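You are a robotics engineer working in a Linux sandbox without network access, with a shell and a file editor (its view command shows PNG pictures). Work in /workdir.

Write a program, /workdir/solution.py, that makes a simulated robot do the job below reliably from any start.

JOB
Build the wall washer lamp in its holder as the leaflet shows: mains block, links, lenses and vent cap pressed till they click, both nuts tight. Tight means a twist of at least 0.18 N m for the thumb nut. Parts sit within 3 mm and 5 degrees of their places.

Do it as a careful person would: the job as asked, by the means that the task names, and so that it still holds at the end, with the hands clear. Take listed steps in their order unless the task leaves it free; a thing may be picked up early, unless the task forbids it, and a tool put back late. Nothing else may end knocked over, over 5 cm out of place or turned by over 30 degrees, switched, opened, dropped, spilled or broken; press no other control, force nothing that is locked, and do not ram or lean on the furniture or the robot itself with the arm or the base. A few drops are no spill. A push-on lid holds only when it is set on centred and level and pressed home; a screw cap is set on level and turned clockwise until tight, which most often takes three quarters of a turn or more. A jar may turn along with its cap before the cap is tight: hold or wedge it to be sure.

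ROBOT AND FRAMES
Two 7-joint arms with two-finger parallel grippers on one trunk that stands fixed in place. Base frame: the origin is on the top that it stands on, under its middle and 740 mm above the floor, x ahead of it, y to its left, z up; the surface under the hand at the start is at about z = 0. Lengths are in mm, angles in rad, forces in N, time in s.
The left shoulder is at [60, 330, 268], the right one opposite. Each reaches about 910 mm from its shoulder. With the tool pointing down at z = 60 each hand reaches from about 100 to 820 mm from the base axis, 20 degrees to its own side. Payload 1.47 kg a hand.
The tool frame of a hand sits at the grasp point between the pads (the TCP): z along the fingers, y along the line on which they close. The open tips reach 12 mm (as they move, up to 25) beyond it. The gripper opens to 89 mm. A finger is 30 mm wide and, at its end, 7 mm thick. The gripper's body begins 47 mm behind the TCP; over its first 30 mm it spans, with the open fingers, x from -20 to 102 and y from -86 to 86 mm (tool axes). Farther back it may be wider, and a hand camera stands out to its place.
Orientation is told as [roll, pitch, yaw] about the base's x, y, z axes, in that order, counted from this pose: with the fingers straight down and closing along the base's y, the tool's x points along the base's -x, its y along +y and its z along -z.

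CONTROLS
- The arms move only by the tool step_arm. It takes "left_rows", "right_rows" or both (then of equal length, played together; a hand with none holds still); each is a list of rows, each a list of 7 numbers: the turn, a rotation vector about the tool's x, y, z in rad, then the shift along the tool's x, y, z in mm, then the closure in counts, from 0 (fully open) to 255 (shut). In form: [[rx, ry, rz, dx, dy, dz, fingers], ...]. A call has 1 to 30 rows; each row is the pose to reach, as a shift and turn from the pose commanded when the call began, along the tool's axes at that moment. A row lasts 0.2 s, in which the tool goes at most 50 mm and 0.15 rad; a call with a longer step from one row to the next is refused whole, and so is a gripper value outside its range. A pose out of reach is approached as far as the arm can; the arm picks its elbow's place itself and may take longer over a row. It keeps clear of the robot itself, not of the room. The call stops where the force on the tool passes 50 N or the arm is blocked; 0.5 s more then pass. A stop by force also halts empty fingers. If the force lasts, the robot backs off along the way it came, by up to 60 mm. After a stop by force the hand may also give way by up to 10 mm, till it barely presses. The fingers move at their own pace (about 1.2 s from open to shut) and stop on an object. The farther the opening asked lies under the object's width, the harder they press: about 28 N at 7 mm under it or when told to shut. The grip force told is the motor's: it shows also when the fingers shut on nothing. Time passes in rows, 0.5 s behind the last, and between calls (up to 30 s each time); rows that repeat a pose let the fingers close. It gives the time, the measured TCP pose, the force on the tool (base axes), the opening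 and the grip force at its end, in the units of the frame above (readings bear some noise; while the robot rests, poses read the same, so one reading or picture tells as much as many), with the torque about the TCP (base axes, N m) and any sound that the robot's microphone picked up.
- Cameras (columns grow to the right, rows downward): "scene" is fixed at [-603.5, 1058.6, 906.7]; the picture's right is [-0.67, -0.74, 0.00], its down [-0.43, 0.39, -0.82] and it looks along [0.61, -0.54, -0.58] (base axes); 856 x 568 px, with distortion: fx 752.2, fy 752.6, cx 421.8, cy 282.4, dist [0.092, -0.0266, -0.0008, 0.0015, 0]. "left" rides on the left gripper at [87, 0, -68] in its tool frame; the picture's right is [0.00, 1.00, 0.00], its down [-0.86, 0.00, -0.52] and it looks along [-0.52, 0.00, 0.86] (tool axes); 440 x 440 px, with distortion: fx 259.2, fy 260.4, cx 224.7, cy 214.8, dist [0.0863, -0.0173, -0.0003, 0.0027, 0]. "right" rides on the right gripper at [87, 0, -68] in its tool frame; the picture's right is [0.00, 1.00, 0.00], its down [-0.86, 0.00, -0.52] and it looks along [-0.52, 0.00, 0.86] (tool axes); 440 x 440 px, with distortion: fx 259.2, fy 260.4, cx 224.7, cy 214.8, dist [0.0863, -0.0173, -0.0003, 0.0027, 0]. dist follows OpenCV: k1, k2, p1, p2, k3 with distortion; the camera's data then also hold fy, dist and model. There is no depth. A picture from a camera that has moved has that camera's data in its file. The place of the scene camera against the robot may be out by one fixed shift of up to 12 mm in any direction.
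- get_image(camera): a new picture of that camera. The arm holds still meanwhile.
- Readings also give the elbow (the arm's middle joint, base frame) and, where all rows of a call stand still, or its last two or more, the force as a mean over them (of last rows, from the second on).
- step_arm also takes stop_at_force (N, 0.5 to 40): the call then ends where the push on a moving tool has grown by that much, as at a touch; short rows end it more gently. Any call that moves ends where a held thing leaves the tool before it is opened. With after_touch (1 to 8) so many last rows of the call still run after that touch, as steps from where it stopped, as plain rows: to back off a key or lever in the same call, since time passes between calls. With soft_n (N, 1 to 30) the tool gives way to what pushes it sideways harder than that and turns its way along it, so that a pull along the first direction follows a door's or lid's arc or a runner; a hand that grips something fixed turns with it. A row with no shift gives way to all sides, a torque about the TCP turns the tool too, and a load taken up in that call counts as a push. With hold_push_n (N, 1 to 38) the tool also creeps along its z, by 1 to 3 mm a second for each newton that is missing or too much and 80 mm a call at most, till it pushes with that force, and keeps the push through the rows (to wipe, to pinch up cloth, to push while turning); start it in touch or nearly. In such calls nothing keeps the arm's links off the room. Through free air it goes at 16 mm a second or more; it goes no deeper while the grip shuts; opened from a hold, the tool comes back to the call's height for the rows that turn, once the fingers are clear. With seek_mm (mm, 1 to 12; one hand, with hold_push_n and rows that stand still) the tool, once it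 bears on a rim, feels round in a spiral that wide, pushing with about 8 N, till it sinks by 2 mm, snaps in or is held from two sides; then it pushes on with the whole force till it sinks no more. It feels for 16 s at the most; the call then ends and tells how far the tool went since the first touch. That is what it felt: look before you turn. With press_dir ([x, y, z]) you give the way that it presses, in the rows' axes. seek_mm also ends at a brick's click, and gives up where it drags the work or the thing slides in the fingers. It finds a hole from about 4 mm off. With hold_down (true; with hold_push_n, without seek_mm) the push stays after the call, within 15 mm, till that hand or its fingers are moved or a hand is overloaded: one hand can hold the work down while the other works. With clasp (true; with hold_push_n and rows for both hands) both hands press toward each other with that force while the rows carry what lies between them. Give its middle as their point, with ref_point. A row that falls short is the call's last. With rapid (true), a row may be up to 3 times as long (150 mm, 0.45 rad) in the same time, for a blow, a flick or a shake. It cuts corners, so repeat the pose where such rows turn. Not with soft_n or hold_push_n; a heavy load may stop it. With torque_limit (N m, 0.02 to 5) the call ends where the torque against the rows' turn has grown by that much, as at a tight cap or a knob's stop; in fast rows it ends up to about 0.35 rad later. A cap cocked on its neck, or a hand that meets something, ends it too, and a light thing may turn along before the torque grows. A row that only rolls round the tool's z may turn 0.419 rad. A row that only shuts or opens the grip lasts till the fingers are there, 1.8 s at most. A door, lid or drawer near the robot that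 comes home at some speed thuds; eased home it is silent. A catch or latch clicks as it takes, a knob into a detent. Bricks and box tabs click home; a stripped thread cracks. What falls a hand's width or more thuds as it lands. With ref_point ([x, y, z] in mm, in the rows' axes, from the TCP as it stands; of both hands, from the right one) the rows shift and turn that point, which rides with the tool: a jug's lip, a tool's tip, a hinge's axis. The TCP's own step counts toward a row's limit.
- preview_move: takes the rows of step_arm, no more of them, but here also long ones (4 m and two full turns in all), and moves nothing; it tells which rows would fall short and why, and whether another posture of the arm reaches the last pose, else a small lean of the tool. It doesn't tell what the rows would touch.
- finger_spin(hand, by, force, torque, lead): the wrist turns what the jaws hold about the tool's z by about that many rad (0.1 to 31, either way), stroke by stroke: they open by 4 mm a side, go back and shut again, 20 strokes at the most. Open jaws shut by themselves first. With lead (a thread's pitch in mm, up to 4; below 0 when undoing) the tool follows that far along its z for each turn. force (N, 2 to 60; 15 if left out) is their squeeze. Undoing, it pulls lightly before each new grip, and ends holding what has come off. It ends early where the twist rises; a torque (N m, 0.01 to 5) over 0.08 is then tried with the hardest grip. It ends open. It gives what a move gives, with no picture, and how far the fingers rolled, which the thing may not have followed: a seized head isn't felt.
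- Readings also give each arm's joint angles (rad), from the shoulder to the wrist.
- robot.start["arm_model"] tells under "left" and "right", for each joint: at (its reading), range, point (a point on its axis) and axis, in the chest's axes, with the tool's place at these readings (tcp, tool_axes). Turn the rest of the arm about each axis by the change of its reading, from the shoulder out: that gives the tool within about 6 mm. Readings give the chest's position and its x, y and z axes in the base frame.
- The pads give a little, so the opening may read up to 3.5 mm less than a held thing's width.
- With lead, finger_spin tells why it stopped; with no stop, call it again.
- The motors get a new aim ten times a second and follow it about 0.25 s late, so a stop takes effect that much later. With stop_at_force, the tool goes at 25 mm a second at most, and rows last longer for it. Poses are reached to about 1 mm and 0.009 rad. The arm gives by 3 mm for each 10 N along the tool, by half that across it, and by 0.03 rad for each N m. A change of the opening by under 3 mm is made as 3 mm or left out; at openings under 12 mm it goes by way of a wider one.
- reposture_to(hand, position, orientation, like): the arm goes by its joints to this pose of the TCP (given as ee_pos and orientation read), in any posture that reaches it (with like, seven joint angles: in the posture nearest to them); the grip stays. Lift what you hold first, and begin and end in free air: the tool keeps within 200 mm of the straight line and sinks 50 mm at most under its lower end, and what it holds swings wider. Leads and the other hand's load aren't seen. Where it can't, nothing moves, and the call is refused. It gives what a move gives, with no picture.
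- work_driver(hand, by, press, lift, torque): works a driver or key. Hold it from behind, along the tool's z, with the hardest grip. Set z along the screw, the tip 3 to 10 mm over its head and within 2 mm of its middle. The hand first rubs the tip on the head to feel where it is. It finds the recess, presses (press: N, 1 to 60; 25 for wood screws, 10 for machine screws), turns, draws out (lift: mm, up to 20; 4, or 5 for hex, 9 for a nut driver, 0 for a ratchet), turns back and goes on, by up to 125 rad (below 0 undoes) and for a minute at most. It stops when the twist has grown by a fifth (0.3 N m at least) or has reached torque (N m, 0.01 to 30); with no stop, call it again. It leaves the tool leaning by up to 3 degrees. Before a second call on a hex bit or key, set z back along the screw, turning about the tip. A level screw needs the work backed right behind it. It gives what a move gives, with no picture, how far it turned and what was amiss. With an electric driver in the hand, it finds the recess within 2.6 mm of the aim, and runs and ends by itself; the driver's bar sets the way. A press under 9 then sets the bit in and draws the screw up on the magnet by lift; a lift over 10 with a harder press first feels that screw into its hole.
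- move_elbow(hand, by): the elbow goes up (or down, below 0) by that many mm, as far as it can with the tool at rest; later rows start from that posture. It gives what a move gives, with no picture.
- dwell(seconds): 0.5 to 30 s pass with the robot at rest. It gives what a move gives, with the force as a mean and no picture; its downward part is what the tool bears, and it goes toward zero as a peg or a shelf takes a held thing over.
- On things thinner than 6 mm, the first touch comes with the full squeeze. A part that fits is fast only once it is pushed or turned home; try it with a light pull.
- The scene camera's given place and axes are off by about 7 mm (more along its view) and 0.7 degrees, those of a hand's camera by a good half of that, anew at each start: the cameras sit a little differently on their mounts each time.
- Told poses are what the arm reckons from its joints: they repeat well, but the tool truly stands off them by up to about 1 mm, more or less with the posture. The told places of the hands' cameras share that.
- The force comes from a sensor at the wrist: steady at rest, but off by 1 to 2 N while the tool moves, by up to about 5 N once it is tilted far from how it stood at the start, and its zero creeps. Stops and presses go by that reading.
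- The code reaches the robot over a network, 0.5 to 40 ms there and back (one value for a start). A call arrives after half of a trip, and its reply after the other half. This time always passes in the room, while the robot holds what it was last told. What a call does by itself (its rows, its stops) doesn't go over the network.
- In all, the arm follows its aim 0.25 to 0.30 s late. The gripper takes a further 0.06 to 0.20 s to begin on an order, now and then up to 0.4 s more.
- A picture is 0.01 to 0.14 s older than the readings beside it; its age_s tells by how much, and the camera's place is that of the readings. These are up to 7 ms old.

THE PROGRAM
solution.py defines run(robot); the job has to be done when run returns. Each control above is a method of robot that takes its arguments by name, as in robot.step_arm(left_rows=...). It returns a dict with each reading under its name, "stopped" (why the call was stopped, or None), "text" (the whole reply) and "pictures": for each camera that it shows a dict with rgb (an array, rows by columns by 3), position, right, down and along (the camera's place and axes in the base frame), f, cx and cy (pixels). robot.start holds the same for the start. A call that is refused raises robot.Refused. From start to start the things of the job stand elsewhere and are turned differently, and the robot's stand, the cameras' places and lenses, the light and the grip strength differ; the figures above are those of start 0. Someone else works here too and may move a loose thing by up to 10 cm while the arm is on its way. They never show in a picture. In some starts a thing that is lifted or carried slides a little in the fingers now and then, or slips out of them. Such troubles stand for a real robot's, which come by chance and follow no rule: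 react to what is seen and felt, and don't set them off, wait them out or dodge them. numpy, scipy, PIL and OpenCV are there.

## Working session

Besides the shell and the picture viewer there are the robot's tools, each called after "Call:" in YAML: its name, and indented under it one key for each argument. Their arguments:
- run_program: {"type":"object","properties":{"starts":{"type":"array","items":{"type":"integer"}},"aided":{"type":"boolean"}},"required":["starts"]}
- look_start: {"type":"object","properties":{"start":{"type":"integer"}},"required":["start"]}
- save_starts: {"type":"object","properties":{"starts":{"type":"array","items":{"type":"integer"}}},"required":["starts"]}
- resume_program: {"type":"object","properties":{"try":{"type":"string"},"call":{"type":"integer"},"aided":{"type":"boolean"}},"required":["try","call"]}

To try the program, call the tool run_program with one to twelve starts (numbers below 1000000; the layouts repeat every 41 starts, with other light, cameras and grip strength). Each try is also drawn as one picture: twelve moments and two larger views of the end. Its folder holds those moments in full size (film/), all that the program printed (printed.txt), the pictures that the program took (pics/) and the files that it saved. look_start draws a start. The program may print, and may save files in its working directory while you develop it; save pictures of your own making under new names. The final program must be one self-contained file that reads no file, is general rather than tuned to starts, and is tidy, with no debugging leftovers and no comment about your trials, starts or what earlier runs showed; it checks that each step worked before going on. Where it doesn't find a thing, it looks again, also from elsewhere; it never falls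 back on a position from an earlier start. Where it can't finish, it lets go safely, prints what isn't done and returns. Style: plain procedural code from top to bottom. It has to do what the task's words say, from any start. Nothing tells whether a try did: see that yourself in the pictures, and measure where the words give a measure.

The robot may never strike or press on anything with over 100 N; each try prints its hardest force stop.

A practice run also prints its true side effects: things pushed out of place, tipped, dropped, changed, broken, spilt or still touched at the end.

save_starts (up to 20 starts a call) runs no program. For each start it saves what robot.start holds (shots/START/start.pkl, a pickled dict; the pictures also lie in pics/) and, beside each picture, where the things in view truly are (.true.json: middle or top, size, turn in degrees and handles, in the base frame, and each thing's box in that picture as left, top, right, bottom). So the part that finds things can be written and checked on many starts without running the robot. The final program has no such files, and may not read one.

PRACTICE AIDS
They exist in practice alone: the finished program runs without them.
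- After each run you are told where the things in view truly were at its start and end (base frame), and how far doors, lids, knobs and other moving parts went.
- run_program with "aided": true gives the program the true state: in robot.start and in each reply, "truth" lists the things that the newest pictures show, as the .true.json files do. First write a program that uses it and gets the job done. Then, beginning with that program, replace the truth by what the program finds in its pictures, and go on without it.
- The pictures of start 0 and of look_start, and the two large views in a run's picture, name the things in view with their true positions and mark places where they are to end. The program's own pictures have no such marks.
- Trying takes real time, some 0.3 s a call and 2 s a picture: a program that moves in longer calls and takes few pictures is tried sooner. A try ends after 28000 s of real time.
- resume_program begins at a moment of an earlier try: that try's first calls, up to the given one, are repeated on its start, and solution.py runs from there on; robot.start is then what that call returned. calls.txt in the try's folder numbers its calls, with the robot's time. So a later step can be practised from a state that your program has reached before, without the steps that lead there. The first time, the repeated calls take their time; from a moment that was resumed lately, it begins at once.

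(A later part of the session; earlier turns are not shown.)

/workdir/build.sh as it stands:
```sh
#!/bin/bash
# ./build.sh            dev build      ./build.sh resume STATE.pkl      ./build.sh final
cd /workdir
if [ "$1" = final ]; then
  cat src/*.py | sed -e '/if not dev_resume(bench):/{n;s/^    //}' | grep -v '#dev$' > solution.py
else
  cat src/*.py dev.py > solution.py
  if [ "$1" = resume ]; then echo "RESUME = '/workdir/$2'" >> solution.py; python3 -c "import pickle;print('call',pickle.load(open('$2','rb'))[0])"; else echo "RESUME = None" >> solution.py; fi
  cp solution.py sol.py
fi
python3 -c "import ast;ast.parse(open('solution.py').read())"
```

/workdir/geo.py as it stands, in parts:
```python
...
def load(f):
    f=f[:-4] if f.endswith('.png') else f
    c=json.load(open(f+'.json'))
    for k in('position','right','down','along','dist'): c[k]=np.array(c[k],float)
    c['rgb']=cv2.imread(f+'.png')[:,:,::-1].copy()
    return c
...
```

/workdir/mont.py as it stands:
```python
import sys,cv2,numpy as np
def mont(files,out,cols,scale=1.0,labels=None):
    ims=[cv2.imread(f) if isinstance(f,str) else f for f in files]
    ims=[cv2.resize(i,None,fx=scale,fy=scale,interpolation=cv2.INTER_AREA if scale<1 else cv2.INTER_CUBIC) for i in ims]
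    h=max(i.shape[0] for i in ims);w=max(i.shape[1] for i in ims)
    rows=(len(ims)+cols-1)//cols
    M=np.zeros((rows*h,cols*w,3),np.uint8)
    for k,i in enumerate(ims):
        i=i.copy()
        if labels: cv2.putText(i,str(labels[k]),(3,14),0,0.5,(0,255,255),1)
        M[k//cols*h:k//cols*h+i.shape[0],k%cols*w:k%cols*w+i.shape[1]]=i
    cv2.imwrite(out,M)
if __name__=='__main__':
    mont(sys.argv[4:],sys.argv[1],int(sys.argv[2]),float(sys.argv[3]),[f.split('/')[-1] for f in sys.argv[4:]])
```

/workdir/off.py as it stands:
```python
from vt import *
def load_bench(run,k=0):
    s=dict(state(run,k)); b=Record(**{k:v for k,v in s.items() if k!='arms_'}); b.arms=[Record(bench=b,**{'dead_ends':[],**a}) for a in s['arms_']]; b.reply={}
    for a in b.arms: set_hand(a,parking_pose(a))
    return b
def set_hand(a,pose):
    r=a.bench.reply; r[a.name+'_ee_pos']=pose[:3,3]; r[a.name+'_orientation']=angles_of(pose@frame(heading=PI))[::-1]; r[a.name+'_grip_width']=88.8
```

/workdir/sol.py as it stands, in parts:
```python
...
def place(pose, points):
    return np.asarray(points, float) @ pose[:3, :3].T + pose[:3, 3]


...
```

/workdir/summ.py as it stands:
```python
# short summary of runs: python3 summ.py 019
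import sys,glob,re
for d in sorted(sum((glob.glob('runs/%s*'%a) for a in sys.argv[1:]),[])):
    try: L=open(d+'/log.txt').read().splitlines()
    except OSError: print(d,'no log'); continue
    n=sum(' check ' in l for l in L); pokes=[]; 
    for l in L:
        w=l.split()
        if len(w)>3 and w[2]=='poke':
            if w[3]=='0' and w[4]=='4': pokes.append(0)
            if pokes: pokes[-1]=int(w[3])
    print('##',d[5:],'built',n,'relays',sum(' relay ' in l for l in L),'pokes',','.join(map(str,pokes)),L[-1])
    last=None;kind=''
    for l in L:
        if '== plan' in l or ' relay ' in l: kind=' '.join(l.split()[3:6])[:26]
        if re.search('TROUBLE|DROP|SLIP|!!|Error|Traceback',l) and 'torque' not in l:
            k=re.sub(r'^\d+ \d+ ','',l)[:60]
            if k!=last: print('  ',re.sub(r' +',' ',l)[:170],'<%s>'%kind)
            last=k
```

View /workdir/start0/pics/000_scene.png

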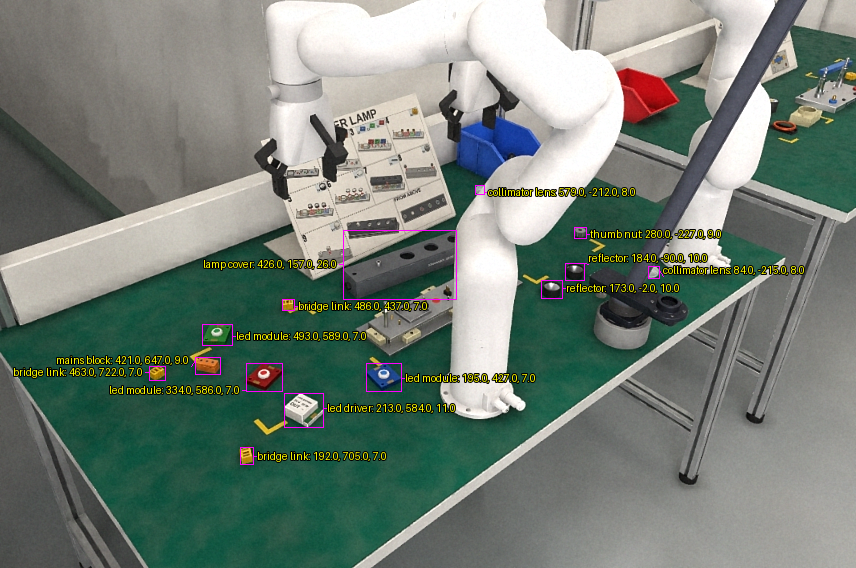

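```bash
cd /workdir && ls runs | tail -30 && python3 summ.py 022 && grep -h -A3 -B3 spin runs/022_start0/log.txt | head -40
```

```text
011_start3
012_start3
013_start3
014_start3
015_start3
016_start3
017_start3
018_start3
019_start0
019_start1
019_start2
019_start4
019_start5
019_start6
020_start3
021_start3
022_start0
022_start1
022_start10
022_start11
022_start12
022_start2
022_start4
022_start5
022_start6
022_start7
022_start8
022_start9
023_start10
024_start10
## 022_start0 built 18 relays 5 pokes 1,0,0,0,0,0,0,0,0,0,0,0,0,0,0,0,0,0 764 1404 end real 930
   508 709 TROUBLE the lens has been moved <lens right [>
   566 793 TROUBLE the lens is not where it was <lens right [>
   734 1356 check [ 2.38 -0.62 0. ] 0.68 0.94 | off [ 2.6 -0.5 0.6] turn 0 tilt 0 SLIP <plan nut right>
## 022_start1 built 18 relays 5 pokes 0,27,0,0,0,0,29,0,29,0,0,0,0,0,0,0,0,0,0,0 1379 1976 end real 1342
   724 853 TROUBLE the link does not go into its seat <plan link right>
   765 911 TROUBLE no room for the fingers at the link <link left [351.88>
   1016 1191 TROUBLE the link does not go into its seat <plan link left>
   1237 1469 looked cover [433.11 49.66] (([434.1 48.09] 0.00 0.99 | off [2.4 0.3 0.8] turn -1 tilt 0 SLIP)) () <plan cover right>
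   1243 1477 gripped 58.40 24.90 [-0.45 -0.07 0.54] 0.41 [ 4.05 -0. 2.51] 0.97 | off [2.4 1.4 0.7] turn -0 tilt 0 SLIP <plan cover right>
   1296 1712 looked nut [ 188.53 -253.55] (([ 191.55 -255.03] 0.00 0.77 | off [ 93.4 404. 66. ] turn 0 tilt 0 SLIP)) (0.77) <nut right [>
   1304 1723 gripped 25.70 23.00 [-0. -0.02 -0.2 ] 0.58 [-0.28 0. 0.25] 0.52 | off [ 93.3 403.8 67.5] turn 0 tilt 0 SLIP <nut right [>
   1323 1751 looked nut [ 268.1 -244.14] (([ 266.35 -243.5 ] 0.00 0.64 | off [-358.8 160.2 66. ] turn 0 tilt 0 SLIP)) (0.64) <plan nut left>
   1331 1759 gripped 26.10 22.30 [-0.21 -0.36 -1.3 ] 0.89 [-1.72 0. -1.67] 0.04 | off [-358.5 160.3 66.7] turn 0 tilt 0 SLIP <plan nut left>
   1335 1764 hover 0.87 [ 1.05 -0. 0.5 ] 0.44 | off [-297.2 -0.3 -31.8] turn 0 tilt 0 SLIP <plan nut left>
   1350 1938 check [-1.4 -0.53 0. ] 0.72 0.96 | off [-297.4 -0.6 0.6] turn 0 tilt 0 SLIP <plan nut left>
## 022_start10 built 0 relays 0 pokes  73 88 end real 353
   73 88 TROUBLE the driver is out of reach <>
## 022_start11 built 14 relays 3 pokes 1,0,0,0,0,0,0,0,0,0,0,0,0,0 719 996 end real 679
   589 830 TROUBLE the cover is not where it was <plan cover right>
## 022_start12 built 18 relays 3 pokes 0,0,0,0,0,0,0,0,0,0,0,0,0,0,0,2,0,0 724 1316 end real 895
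   621 864 looked nut [591.26 -70.45] (([591.4 -70.65] 0.00 0.66 | off [ 92.7 158.2 0. ] turn 0 tilt 0 SLIP)) (0.66) <plan nut left>
   629 878 gripped 26.10 26.90 [ 0.33 -0.3 -0.2 ] 0.91 [-1.67 -0. -1.44] 0.48 | off [ 92.5 158.6 0.5] turn 0 tilt 0 SLIP <plan nut left>
   635 889 hover 0.82 [-0.78 0. -0.66] 0.79 | off [ 465.7 127.8 -100.8] turn 0 tilt 0 SLIP <plan nut left>
   654 1063 check [ 1.16 -1.13 0. ] 0.62 1.00 | off [466.6 128.7 -65.4] turn 0 tilt 0 SLIP <plan nut left>
## 022_start2 built 0 relays 0 pokes  73 87 end real 67
## 022_start4 built 7 relays 5 pokes 0,0,0,0,0,0,0 389 548 end real 465
   107 167 TROUBLE the driver lies otherwise than it seemed <plan driver right>
   315 450 TROUBLE the left hand has no place to look at the link from <link left [112.39>
   330 468 TROUBLE the right hand has no free way <link right [112.39>
   389 548 TROUBLE the link is out of reach <plan link left>
## 022_start5 built 18 relays 3 pokes 1,3,0,0,0,11,0,0,0,0,0,0,0,0,0,1,1,0 830 1448 end real 991
   247 360 TROUBLE the blue module has been moved <plan blue module>
   257 373 TROUBLE the blue module is not where it was <plan blue module>
   726 996 looked nut [159.2 -80.1] (([160.58 -82.09] 0.00 0.60 | off [ -41.1 -123.1 0. ] turn 0 tilt 0 SLIP)) (0.60) <plan nut left>
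   733 1008 gripped 25.70 27.20 [ 0.28 -0.04 -0.2 ] 0.85 [-2.09 -0. -1.83] 0.18 | off [ -41. -123.1 -0.5] turn 0 tilt 0 SLIP <plan nut left>
   738 1017 hover 0.81 [-0.22 -0. 0.19] 0.18 | off [522. 3.3 -98.4] turn 0 tilt 0 SLIP <plan nut left>
   761 1192 check [ 2.01 -1.88 0. ] 0.79 0.93 | off [522.9 3.1 -65.4] turn 0 tilt 0 SLIP <plan nut left>
   798 1396 check [-1.77 0.88 0. ] 0.75 0.98 | off [-2.2 1.3 0.6] turn 0 tilt 0 SLIP <plan nut left>
## 022_start6 built 14 relays 5 pokes 6,0,0,0,0,0,2,0,0,0,0,0,0,0 614 833 end real 637
   255 354 looked blue module [137.77 94.95] (([137.95 96.53] 0.00 0.61 | off [ 2.7 -0.1 0. ] turn -1 tilt 0 SLIP)) (0.61) <plan blue module>
   263 362 gripped 42.00 23.90 [ 0.3 0.31 -0.54] 0.57 [ 2.29 -0. 0.8 ] 1.72 | off [ 2.7 0.2 -0. ] turn 0 tilt 0 SLIP <plan blue module>
   268 367 hover 0.55 [0.55 0. 0.43] 0.00 | off [2.9 0.6 0.7] turn 0 tilt 0 SLIP <plan blue module>
   350 476 check [ 1.72 -0.8 0. ] 0.85 0.98 | off [2.4 0.8 0. ] turn -1 tilt 0 SLIP <plan link left>
   597 810 gripped 37.40 27.30 [-0.08 0.42 -0.61] 0.71 [ 3.67 -0. 2.07] 3.68 | off [ 2.7 -0.4 -0. ] turn 0 tilt 0 SLIP <plan lens left>
   614 833 TROUBLE the cover is out of reach <plan lens left>
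## 022_start7 built 18 relays 3 pokes 1,2,0,0,0,0,0,0,0,0,0,0,0,0,0,0,0,0 720 1322 end real 914
   613 860 !! step_arm () stopped in row 5 (left hand): the held thing left the tool; the commanded pose is now the measured one <plan nut left>
   613 860 DROP nut [253.7 -26.3 94.8] 16.80 stopped in row 5 (left hand): the held thing left the tool; the commanded pose is now the measured one <plan nut left>
   613 860 TROUBLE the nut left the fingers <plan nut left>
## 022_start8 built 18 relays 4 pokes 0,0,0,0,0,0,2,0,0,0,0,0,0,0,0,0,0,0 740 1353 end real 936
   383 533 looked reflector [ 272.44 -346.76] (([ 268.78 -347.26] 0.00 0.67 | off [-0.3 2.5 0. ] turn 0 tilt 0 SLIP)) (0.67) <plan reflector left>
   383 533 TROUBLE the reflector lies otherwise than it seemed <plan reflector left>
   642 878 looked nut [ 278.86 -138.87] (([ 278.76 -139.09] 0.00 0.73 | off [27.1 60.5 0. ] turn 0 tilt 0 SLIP)) (0.73) <plan nut left>
   649 892 gripped 25.90 27.40 [-0.09 -0.38 0.2 ] 0.91 [-1.62 -0. -1.25] 0.00 | off [27. 60.1 0.1] turn 0 tilt 0 SLIP <plan nut left>
   654 899 hover 0.88 [0.32 0. 0.58] 0.36 | off [386.7 59.1 -98.9] turn 0 tilt 0 SLIP <plan nut left>
   670 1077 check [-2.19 -1.38 0. ] 0.82 0.98 | off [387. 60.3 -65.4] turn 0 tilt 0 SLIP <plan nut left>
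## 022_start9 built 7 relays 5 pokes 4,4,0,0,0,0,1 398 541 end real 450
   266 354 TROUBLE the link has been moved <link left [151.66>
   398 541 TROUBLE the link is not where it was <link left [151.99>
   398 541 TROUBLE the left hand has no place to look at the link from <link left [>
   398 541 TROUBLE the link is out of reach <link left [>
672 947 gripped 25.60 27.70 [-0.47 -0.34  0.6 ] 0.89 [-1.56 -0.   -1.33] 0.77 | off [ 0.6 -0.6  0. ] turn 0 tilt 0
677 956 hover 0.62 [ 2.57 -0.    1.93] 1.08 | off [ 0.7 -0.4 -0.5] turn 0 tilt 0
684 965 poke 0 4 [0.16 0.1  8.1 ] -0.03 
685 1031 spin 5.00 None (: 20.769 strokes: 7)
686 1093 spin 1.80 None (: 15.708 strokes: 6)
687 1140 !! finger_spin () the twist at the wrist rose to the torque asked for
687 1140 spin 0.70 the twist at the wrist rose to the torque asked for (: 4.625 strokes: 6 stopped: the twist at the wrist rose to the torque asked for)
689 1143 !! step_arm () stopped in row 4 (left hand): the torque grew by the amount asked; the commanded pose is now the measured one
689 1143 twist 0.18 -0.20 stopped in row 4 (left hand): the torque grew by the amount asked; the commanded pose is now the measured one 0.01 25.60 28.00
692 1145 check [-0.39  0.41  0.  ] 0.73 0.74 | off [-0.8  0.   0.6] turn 0 tilt 0
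--
718 1178 hover 0.80 [ 0.2 -0.   0.1] 0.09 | off [0.2 0.4 0.1] turn 0 tilt 1
725 1186 poke 0 4 [-0.1   0.21 14.9 ] 0.21 
726 1189 poke 0 10 [-0.7   0.11  7.7 ] 0.09 
727 1252 spin 3.20 None (: 18.85 strokes: 7)
728 1314 spin -0.60 None (: 15.708 strokes: 6)
729 1348 !! finger_spin () the twist at the wrist rose to the torque asked for
729 1348 spin -3.00 the twist at the wrist rose to the torque asked for (: 3.194 strokes: 4 stopped: the twist at the wrist rose to the torque asked for)
731 1353 !! step_arm () stopped in row 9 (right hand): the torque grew by the amount asked; the commanded pose is now the measured one
731 1353 twist 0.07 -0.10 stopped in row 9 (right hand): the torque grew by the amount asked; the commanded pose is now the measured one 0.05 25.20 28.10
734 1356 check [ 2.38 -0.62  0.  ] 0.68 0.94 | off [ 2.6 -0.5  0.6] turn 0 tilt 0 SLIP
```

```bash
cd /workdir && ls runs/022_start0 | grep -v state_ ; cat runs/022_start0/printed.txt | head; tail -5 runs/022_start0/calls.txt; grep -h twist runs/022_*/log.txt | grep -v '!!' | cut -c1-200 | grep -v ' spin '; for s in 4 9; do grep -n -B6 -A8 'no place to look' runs/022_start$s/log.txt | cut -c1-220; done
```

```text
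calls.txt
film
film.png
log.txt
pics
printed.txt
solution.py
truth.txt
760 1397.2 s step_arm
761 1401.4 s step_arm
762 1401.4 s preview_move
763 1402.5 s step_arm
764 1403.8 s reposture_to
689 1143 twist 0.18 -0.20 stopped in row 4 (left hand): the torque grew by the amount asked; the commanded pose is now the measured one 0.01 25.60 28.00
731 1353 twist 0.07 -0.10 stopped in row 9 (right hand): the torque grew by the amount asked; the commanded pose is now the measured one 0.05 25.20 28.10
1290 1706 twist 0.03 0.05 stopped in row 4 (right hand): the torque grew by the amount asked; the commanded pose is now the measured one 0.01 25.10 27.60
1347 1935 twist 0.01 -0.10 stopped in row 3 (left hand): the torque grew by the amount asked; the commanded pose is now the measured one 0.01 25.10 28.10
651 1060 twist 0.04 0.01 stopped in row 3 (left hand): the torque grew by the amount asked; the commanded pose is now the measured one 0.00 25.20 27.90
684 1261 twist -0.04 0.10 stopped in row 4 (left hand): the torque grew by the amount asked; the commanded pose is now the measured one 0.01 25.20 27.60
758 1190 twist -0.10 0.10 stopped in row 4 (left hand): the torque grew by the amount asked; the commanded pose is now the measured one 0.01 25.10 28.20
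795 1394 twist -0.03 -0.10 stopped in row 4 (left hand): the torque grew by the amount asked; the commanded pose is now the measured one 0.01 25.10 27.80
649 1063 twist -0.02 0.06 stopped in row 4 (left hand): the torque grew by the amount asked; the commanded pose is now the measured one 0.01 25.20 27.90
683 1267 twist -0.07 -0.10 stopped in row 3 (left hand): the torque grew by the amount asked; the commanded pose is now the measured one 0.00 25.20 27.60
667 1074 twist 0.03 -0.05 stopped in row 4 (left hand): the torque grew by the amount asked; the commanded pose is now the measured one 0.01 25.10 28.00
695 1281 twist 0.07 0.02 stopped in row 3 (left hand): the torque grew by the amount asked; the commanded pose is now the measured one 0.01 25.10 27.70
83-310 443 poke 0 4 [ 0.48 -0.25  1.28] 0.07 
84-311 445 press 12 [285.7 145.   63.5] 
85-312 447 press 20 [285.4 145.1  62.3] heard: snap
86-315 450 check [-0.37 -0.6   0.  ] 0.92 1.00 | off [-0.  -0.5  0. ] turn -0 tilt 0
87-315 450 checkpoint 6 real 410
88-315 450 relay link left [112.39 264.54] 29.79 16.00
89:315 450 TROUBLE the left hand has no place to look at the link from
90-315 450 relay link right [112.39 264.54] 29.79 16.00
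91-321 463 looked link [112.39 264.54] (([114.02 265.52] 0.00 0.95 | off [-0.6  1.7  0. ] turn 1 tilt 0)) (0.95)
92-322 463 preview [  1.47 591.33  30.68  -2.4    0.52   0.  ] right hand would fall short: row 3, 4, 5, 6, 7, 8, 9, 10, 11, 12, 13, 14 (row 3: the arm would meet the other arm; short by 4.0 mm and 0.052 rad; another pos
93-323 463 preview [  1.47 591.33  30.68  -2.4    0.52   0.  ] right hand would fall short: row 3, 4, 5, 6, 7, 8, 9, 10, 11, 12, 13, 14 (row 3: the arm would meet the other arm; short by 3.0 mm and 0.035 rad; another pos
94-324 463 preview [  1.47 591.33  30.68  -2.4    0.52   0.  ] right hand would fall short: row 4, 5, 6, 7, 8, 9, 10, 11, 12, 13, 14 (row 4: the arm would meet the other arm; short by 19.0 mm and 0.279 rad; another postu
95-324 463 straighten right [ 0.42  0.5   1.04  1.84 -0.49  1.08  0.16]
96-328 468 preview [  1.47 591.33  30.68  -2.4    0.52   0.  ] 0: the arm would meet the other arm; short by 50.0 mm and 0.244 rad; no clear posture reaches the last pose from here; it does with the tool turned by [-0.05
97-329 468 preview [  1.47 591.33  30.68  -2.4    0.52   0.  ] 8: the arm would meet the other arm; short by 22.0 mm and 0.122 rad; no clear posture reaches the last pose from here; it does with the tool turned by [-0.05
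108-392 532 check [ 0.49 -0.44  0.  ] 0.81 0.89 | off [0.4 0.1 0. ] turn -0 tilt 0
109-392 532 checkpoint 7 real 445
110-392 532 relay link left [151.99 435.57] 29.79 16.00
111-398 541 looked link [151.99 435.57] () (0.00)
112-398 541 TROUBLE the link is not where it was
113-398 541 relay link left [ 84.28 423.62] 29.79 16.00
114:398 541 TROUBLE the left hand has no place to look at the link from
115-398 541 TROUBLE the link is out of reach
116-398 541 TROUBLE the link is out of reach
117-398 541 TROUBLE the link is out of reach
118-398 541 TROUBLE the link is out of reach
119-398 541 TROUBLE the link is out of reach
120-398 541 TROUBLE the link is out of reach
121-398 541 TROUBLE the link is out of reach
122-398 541 TROUBLE the link is out of reach
```

```bash
cd /workdir && cat t4.py; cat ik.py | head -60; cat bench_survey.py
```

```text
# offline planning over the saved layouts
from vt import *
import sys,pickle
sol.note=lambda *a:None
NAME={'led driver':'driver','led module':'red module','mains block':'mains block','bridge link':'link','reflector':'reflector','collimator lens':'lens','thumb nut':'nut','vent cap':'vent cap','lamp cover':'cover'}
def layout(n):
    T={}
    for f in glob.glob('shots/%d/pics/*.true.json'%n):
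        for t in json.load(open(f))['things']: T[(t['name'],tuple(t['centre']))]=t
    return list(T.values())
for n in map(int,sys.argv[1:]) if sys.argv[1:] else range(40):
    T=layout(n); base=[t for t in T if 'finned' in t['name']]; cov=[t for t in T if 'cover' in t['name']]
    cy=base[0]['centre'][1] if base else round(cov[0]['centre'][1]/100)*100 if cov else None
    if cy is None: print(n,'no base'); continue
    b=Record(reply=pickle.load(open('shots/%d/start.pkl'%n,'rb')),lamp=frame(285,cy-43,0,-PI/2),built=[])
    b.arms=[make_arm(b,'left',1),make_arm(b,'right',-1)]
    b.tall=robot_blocks(b.arms)+[block(frame(522,cy)@frame(tilt=0.45)@frame(100,0,-60),200,430,380)]
    b.loose=[Record(kind=NAME[t['name']],pose=frame(*t['centre'][:2],0,np.radians(t['yaw']))) for t in T if t['name'] in NAME]
    out=[];t0=time.time();tally=0
    for s in STEPS:
        k='red module' if 'module' in s.kind else s.kind; ps=of_kind(b,k); seat=b.lamp@s.seat
        if not ps: continue
        plan=next((p for part in ps for p in grasp_plans(b,part,building_grips(k),seat)),None)
        part=plan.part if plan else ps[0]
        if plan is None:
            r=None
            for plan in islice(grasp_plans(b,part,moving_grips(k)),6):
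                r=free_place(b,plan,seat)
                if r is not None: break
            out.append('%s%s:'%(k,part.pose[:2,3].astype(int))+('FAIL' if r is None else '%s t%d w%d->%s'%(plan.arm.name[0],np.degrees(lean_of(plan.grip)),plan.width,r[:2,3].astype(int))))
        if plan and viewpoint(plan.arm,place(plan.pose,[0,0,SHAPES[k].height]),heading_of(plan.pose@plan.grip)) is None: out.append('NOVIEW '+k)
        b.loose=[p for p in b.loose if p is not part]
    print(n,cy,len(T),'%.1fs'%(time.time()-t0),'; '.join(out))
import pickle,numpy as np
from scipy.spatial.transform import Rotation as Rot
from scipy.optimize import least_squares
np.set_printoptions(precision=2,suppress=True,linewidth=150)
M=pickle.load(open('shots/10/start.pkl','rb'))['arm_model']
def fk(m,q):
    R=np.eye(3);t=np.zeros(3);P=[]
    for p,a,d in zip(np.array(m['point']),np.array(m['axis']),np.array(q)-m['at']):
        P.append(R@p+t)
        Q=Rot.from_rotvec(a/np.linalg.norm(a)*d).as_matrix()
        t=t+R@(p-Q@p);R=R@Q
    return np.array(P)+[0,0,268],R@m['tcp']+t+[0,0,268],R@np.array(m['tool_axes']).T
def ik(name,pose,q0):
    m=M[name]; lo,hi=np.array(m['range']).T; Rt=pose[:3,:3]@np.diag([1,-1,-1])
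    def f(q):
        P,t,R=fk(m,q); return np.r_[t-pose[:3,3],200*Rot.from_matrix(R@Rt.T).as_rotvec(),0.05*(q-q0)]
    r=least_squares(f,np.clip(q0,lo+.02,hi-.02),bounds=(lo+.01,hi-.01)); return r.x,np.abs(r.fun[:6]).max()
if __name__=='__main__':
    from sol import frame
    rng=np.random.default_rng(0)
    pose=frame(235,330,55,np.pi/2); S=[]
    for i in range(70):
        q,e=ik('left',pose,rng.uniform(*np.array(M['left']['range']).T))
        if e<0.5: S.append(q)
    for q in sorted(S,key=lambda q:q[3]):
        P,_,_=fk(M['left'],q)
        if P[3][2]>330: print(q,'elbow',P[3].round(),'wrist',P[5].round())
# survey detection benchmark: python3 bench_survey.py runs/X ...
from off import *
import sys,collections
KEY={'driver':'driver','mains block':'mains','link':'link','reflector':'reflector','lens':'lens','nut':'nut','vent cap':'cap','cover':'cover'}
M=collections.defaultdict(list)
for run in sys.argv[1:]:
    try: call=pickle.load(open(run+'/state_00.pkl','rb'))[0]
    except OSError: continue
    b=load_bench(run); b.loose=[]; b.fallen=set()
    log=open(run+'/log.txt').read(); 
    pf=picfiles(run); T={}
    for l in open(run+'/truth.txt'):
        c,ts=eval(l)
        if c<=call:
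            for t in ts: T[(t['name'],tuple(t['centre'][:2]))]=t
    t0=time.time()
    for c in sorted(pf):
        if c<=call:
            v=pic(run,c)
            if v.pose[2,3]>380: take_in(b,v)
    bad=[]
    for p in b.loose:
        key=KEY.get(p.kind,'module'); c=[t for t in T.values() if key in t['name'] and np.hypot(*(t['centre'][:2]-p.pose[:2,3]))<9]
        if c: M[p.kind.split()[-1]].append(round(float(p.merit),2))
        else: bad.append((p.kind,p.pose[:2,3].round().tolist(),round(float(p.merit),2)))
    need=collections.Counter(s.kind for s in STEPS); need.subtract(p.kind for p in b.loose)
    print(run[5:],len(b.loose),'missing',[k for k,n in need.items() if n>0],'false',bad,'%.0fs'%(time.time()-t0))
for k,v in M.items(): print(k,sorted(v)[:6],np.median(v))
```

```bash
cd /workdir && ./build.sh && python3 -c "
import pickle,numpy as np
from vt import *
L=pickle.load(open('lamps.pkl','rb'))
for n,l in sorted(L.items()):
    if l is None: print(n,None); continue
    l=np.array(l)
    if l.shape!=(4,4): print(n,l); continue
    ps=place(l,[[u,0,0] for u in (-191,-167,-123,-62,0,62,105)])
    print(n,l[:2,3].round(),'L',np.hypot(*(ps[:,:2]-[60,330]).T).round().astype(int),'R',np.hypot(*(ps[:,:2]-[60,-330]).T).round().astype(int))
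"; cat exp5.py; cat runs/024_start10/log.txt | tail -30 | cut -c1-200
```

```text
0 [285. 158.] L [225 225 230 250 283 324 356] R [715 693 651 594 537 482 444]
1 [281. -43.] L [284 300 332 381 433 488 527] R [526 504 465 413 362 316 287]
2 [ -60. -206.] L [366 389 431 490 550 611 653] R [337 315 274 221 173 135 122]
3 [283. -47.] L [291 307 339 387 439 493 532] R [524 502 463 411 360 314 285]
4 [280.  63.] L [233 242 263 301 346 396 433] R [624 602 561 505 450 397 362]
5 [288. 259.] L [258 247 234 228 239 264 288] R [813 790 748 690 632 575 535]
6 [281.  56.] L [236 245 267 306 352 402 439] R [618 595 555 499 445 392 357]
7 [ -66. -182.] L [345 368 410 468 528 588 630] R [361 339 299 245 194 153 133]
8 [286.  61.] L [239 248 269 306 351 400 437] R [624 602 561 506 452 399 364]
9 [289.  60.] L [241 250 271 309 355 404 441] R [624 601 561 506 452 400 366]
10 [228. 215.] L [184 176 168 176 203 244 277] R [755 732 689 630 570 511 471]
11 [ 288. -269.] L [469 490 529 584 641 699 740] R [342 324 295 260 237 228 231]
12 [258. 180.] L [202 198 199 216 248 289 322] R [729 706 664 606 547 490 451]
13 [245. -74.] L [282 301 336 389 444 501 541] R [484 462 422 368 316 268 239]
14 [298. -58.] L [306 323 355 403 455 510 548] R [519 497 460 409 361 318 292]
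15 [439.  32.] L [394 401 417 446 482 523 553] R [670 651 616 569 524 483 458]
16 [296. -32.] L [292 306 336 382 432 485 523] R [543 521 483 430 380 334 305]
17 [293. 258.] L [263 253 240 234 244 268 292] R [814 791 748 691 632 575 536]
18 [283.  76.] L [231 239 258 294 338 387 423] R [637 615 574 518 463 410 374]
19 [ -60. -265.] L [422 445 487 546 607 668 710] R [283 261 223 175 137 121 127]
20 [ 265. -268.] L [456 477 517 574 632 691 732] R [326 307 276 240 214 205 209]
21 [305.  51.] L [261 270 291 328 372 420 456] R [622 600 560 506 453 402 369]
22 [ 308. -149.] L [378 397 433 484 539 595 635] R [446 426 392 347 307 276 261]
23 [277. 185.] L [221 218 218 232 261 300 331] R [738 715 673 616 558 502 463]
24 [ 209. -104.] L [285 305 345 400 459 518 559] R [443 420 380 324 271 222 192]
25 [ 294. -259.] L [461 482 521 576 634 692 732] R [351 333 304 269 244 234 236]
26 [282. 156.] L [223 222 228 249 282 324 357] R [712 689 648 591 534 478 441]
27 [242. 123.] L [180 184 199 232 275 325 361] R [669 646 604 546 488 432 393]
28 [295.  68.] L [244 252 272 308 352 401 436] R [634 612 571 517 463 411 377]
29 [ 302. -253.] L [462 483 521 575 632 689 729] R [363 345 315 280 254 242 243]
30 [279. -43.] L [286 302 333 380 432 486 525] R [527 505 466 413 362 314 284]
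31 [289. 262.] L [259 248 235 229 239 264 288] R [816 793 751 693 635 578 539]
32 [281.  58.] L [233 242 265 304 350 401 438] R [619 596 556 501 446 394 359]
33 [282. -41.] L [286 302 333 381 433 487 526] R [529 507 468 415 364 317 288]
34 [226.  19.] L [207 221 252 300 353 408 448] R [565 542 501 443 386 331 294]
35 [238.  -3.] L [228 244 275 324 378 433 473] R [548 525 484 428 372 319 284]
36 [285. -45.] L [291 306 338 385 437 491 530] R [527 505 466 414 363 317 288]
37 [286. 154.] L [227 227 233 254 287 329 361] R [712 689 648 591 534 479 441]
38 [275.  52.] L [230 240 264 304 351 403 440] R [611 589 549 493 439 386 352]
39 [284.   5.] L [261 274 301 345 395 447 485] R [572 550 510 456 403 353 321]
def _run(robot):
    b = Record(robot=robot, reply=robot.start, heard="", lamp=None, loose=[], built=[], lost=None, searches=0)
    b.arms = [make_arm(b, "left", 1), make_arm(b, "right", -1)]
    dev_resume(b); L,R=b.arms
    park(R); L.opening=54
    for h in (PI/2,-PI/2):
        straighten(L,0.8)
        play(L,arc(L,hand_pose(L),from_polar(L,0.9,380,130,h)))
        play(L,arc(L,hand_pose(L),frame(235,330,130,h)))
        for z in (110,95,85,75,67,59,59,75,95,130):
            g=frame(235,330,z,h); t=DEV.t; p=hand_pose(L)
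            s=play(L,[shifted(g,z=d) for d in np.linspace(p[2,3]-z,0,6)[1:]],stop_at_force=4)
            note(z,s,reading(L,"joint angles"),hand_pose(L)[:3,3]-g[:3,3],np.degrees(turn_between(g,hand_pose(L))),reading(L,"elbow"),reading(L,"ft_force"),DEV.t-t)
        play(L,arc(L,hand_pose(L),from_polar(L,0.9,380,130,h))); note("out",reading(L,"joint angles"))
73 0 resumed
73 0 straighten left [-0.32 -1.21  0.77  2.68  0.71  1.55  1.09]
80 104 110 None [-0.28 -1.15  0.38  3.14  0.38  1.15  1.29] [ 0.8 -0.3  0. ] 0.40 [-172.1  244.1  433. ] [-0.5  0.6 -0.3] 1.50
81 106 95 None [ 0.45 -1.23 -0.67  3.16 -0.68  1.2   2.04] [ 0.3 -0.6  0. ] 0.50 [-161.9  472.9  405. ] [-0.8  0.1  0.1] 2.10
82 108 85 None [ 0.53 -1.25 -0.81  3.16 -0.82  1.24  2.12] [-0.4  0.5 -0.4] 0.24 [-151.1  498.   395.2] [-0.4 -0.1 -0.3] 1.50
83 109 75 None [ 0.61 -1.3  -0.97  3.16 -0.97  1.29  2.19] [ 0.2 -0.1  0.4] 0.47 [-140.8  522.1  374.9] [-0.5  0.2 -0.2] 1.50
84 111 67 None [ 0.67 -1.39 -1.1   3.16 -1.1   1.38  2.27] [0.1 0.3 0.2] 0.35 [-133.1  544.   344.1] [-0.3 -0.3 -0.5] 1.50
85 112 59 None [ 0.71 -1.43 -1.19  3.16 -1.2   1.42  2.29] [0.2 0.  0.4] 0.15 [-126.   553.9  328. ] [-0.6  0.4 -0.5] 1.50
86 114 59 None [ 0.7  -1.43 -1.2   3.16 -1.2   1.42  2.29] [-0.6  0.4 -0.6] 0.22 [-129.   552.2  328.1] [-0.8  0.1 -0.6] 1.50
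87 115 75 None [ 0.73 -1.46 -1.09  3.14 -1.09  1.47  2.3 ] [-0.2 -0.5  0.7] 0.41 [-123.   558.   323.9] [ 0.2  0.1 -0.5] 1.60
88 117 95 None [ 0.75 -1.52 -0.99  3.12 -1.    1.53  2.3 ] [-0.1  0.2 -0.5] 0.25 [-124.   559.9  312. ] [-0.7  0.2 -0.3] 1.50
89 119 130 None [ 0.83 -1.54 -0.85  3.04 -0.84  1.61  2.33] [ 0.2 -0.2  0. ] 0.30 [-107.1  573.   311. ] [-0.4  0.  -0.4] 1.90
90 122 out [ 0.69 -1.27 -1.32  2.4  -1.19  1.52  2.45]
90 122 straighten left [ 0.69 -1.27 -1.32  2.4  -1.19  1.52  2.45]
96 136 110 None [-0.02 -1.13  0.02  3.16  0.03  1.1  -1.6 ] [ 0.1 -0.4  0.3] 0.64 [-181.9  323.1  442.2] [-0.7  0.3  0.4] 1.50
97 138 95 None [ 0.44 -1.21 -0.66  3.16 -0.67  1.2  -1.11] [-0.3  0.  -0.7] 0.16 [-160.9  469.9  409. ] [-0.8  0.5 -0.2] 1.90
98 139 85 None [ 0.52 -1.24 -0.8   3.16 -0.81  1.23 -1.03] [0.  0.3 0.9] 0.21 [-151.1  495.   397.1] [-0.9 -0.1 -0.1] 1.50
99 141 75 None [ 0.6  -1.29 -0.96  3.16 -0.97  1.28 -0.95] [ 0.3  0.2 -0.7] 0.26 [-140.9  519.9  378.1] [-0.7  0.2 -0.1] 1.50
100 142 67 None [ 0.66 -1.36 -1.07  3.16 -1.08  1.35 -0.89] [-0.1  0.   0.4] 0.17 [-132.9  538.9  355. ] [-0.6  0.5 -0.2] 1.50
101 144 59 None [ 0.7  -1.41 -1.18  3.16 -1.19  1.4  -0.85] [0.1 0.1 0. ] 0.17 [-127.2  552.   335.9] [-0.4  0.3 -0.1] 1.50
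102 146 59 None [ 0.7  -1.41 -1.19  3.16 -1.18  1.4  -0.85] [0.1 0.  0. ] 0.32 [-126.1  551.9  336. ] [-0.5  0.4 -0.3] 1.60
103 147 75 None [ 0.72 -1.47 -1.09  3.15 -1.1   1.47 -0.84] [-0.3 -0.5  0.1] 0.26 [-126.1  556.   320.8] [-0.8  0.1 -0.5] 1.50
104 148 95 None [ 0.75 -1.51 -0.99  3.11 -0.99  1.52 -0.85] [-0.3 -0.1 -0.3] 0.26 [-122.8  560.1  315.1] [-0.9  0.4 -0.2] 1.50
105 150 130 None [ 0.82 -1.54 -0.83  3.04 -0.84  1.61 -0.82] [0.  0.4 0.2] 0.37 [-110.9  569.9  311.1] [-0.5  0.4 -0.6] 1.90
106 153 out [ 0.7  -1.27 -1.32  2.4  -1.19  1.52 -0.7 ]
106 153 end real 23
```

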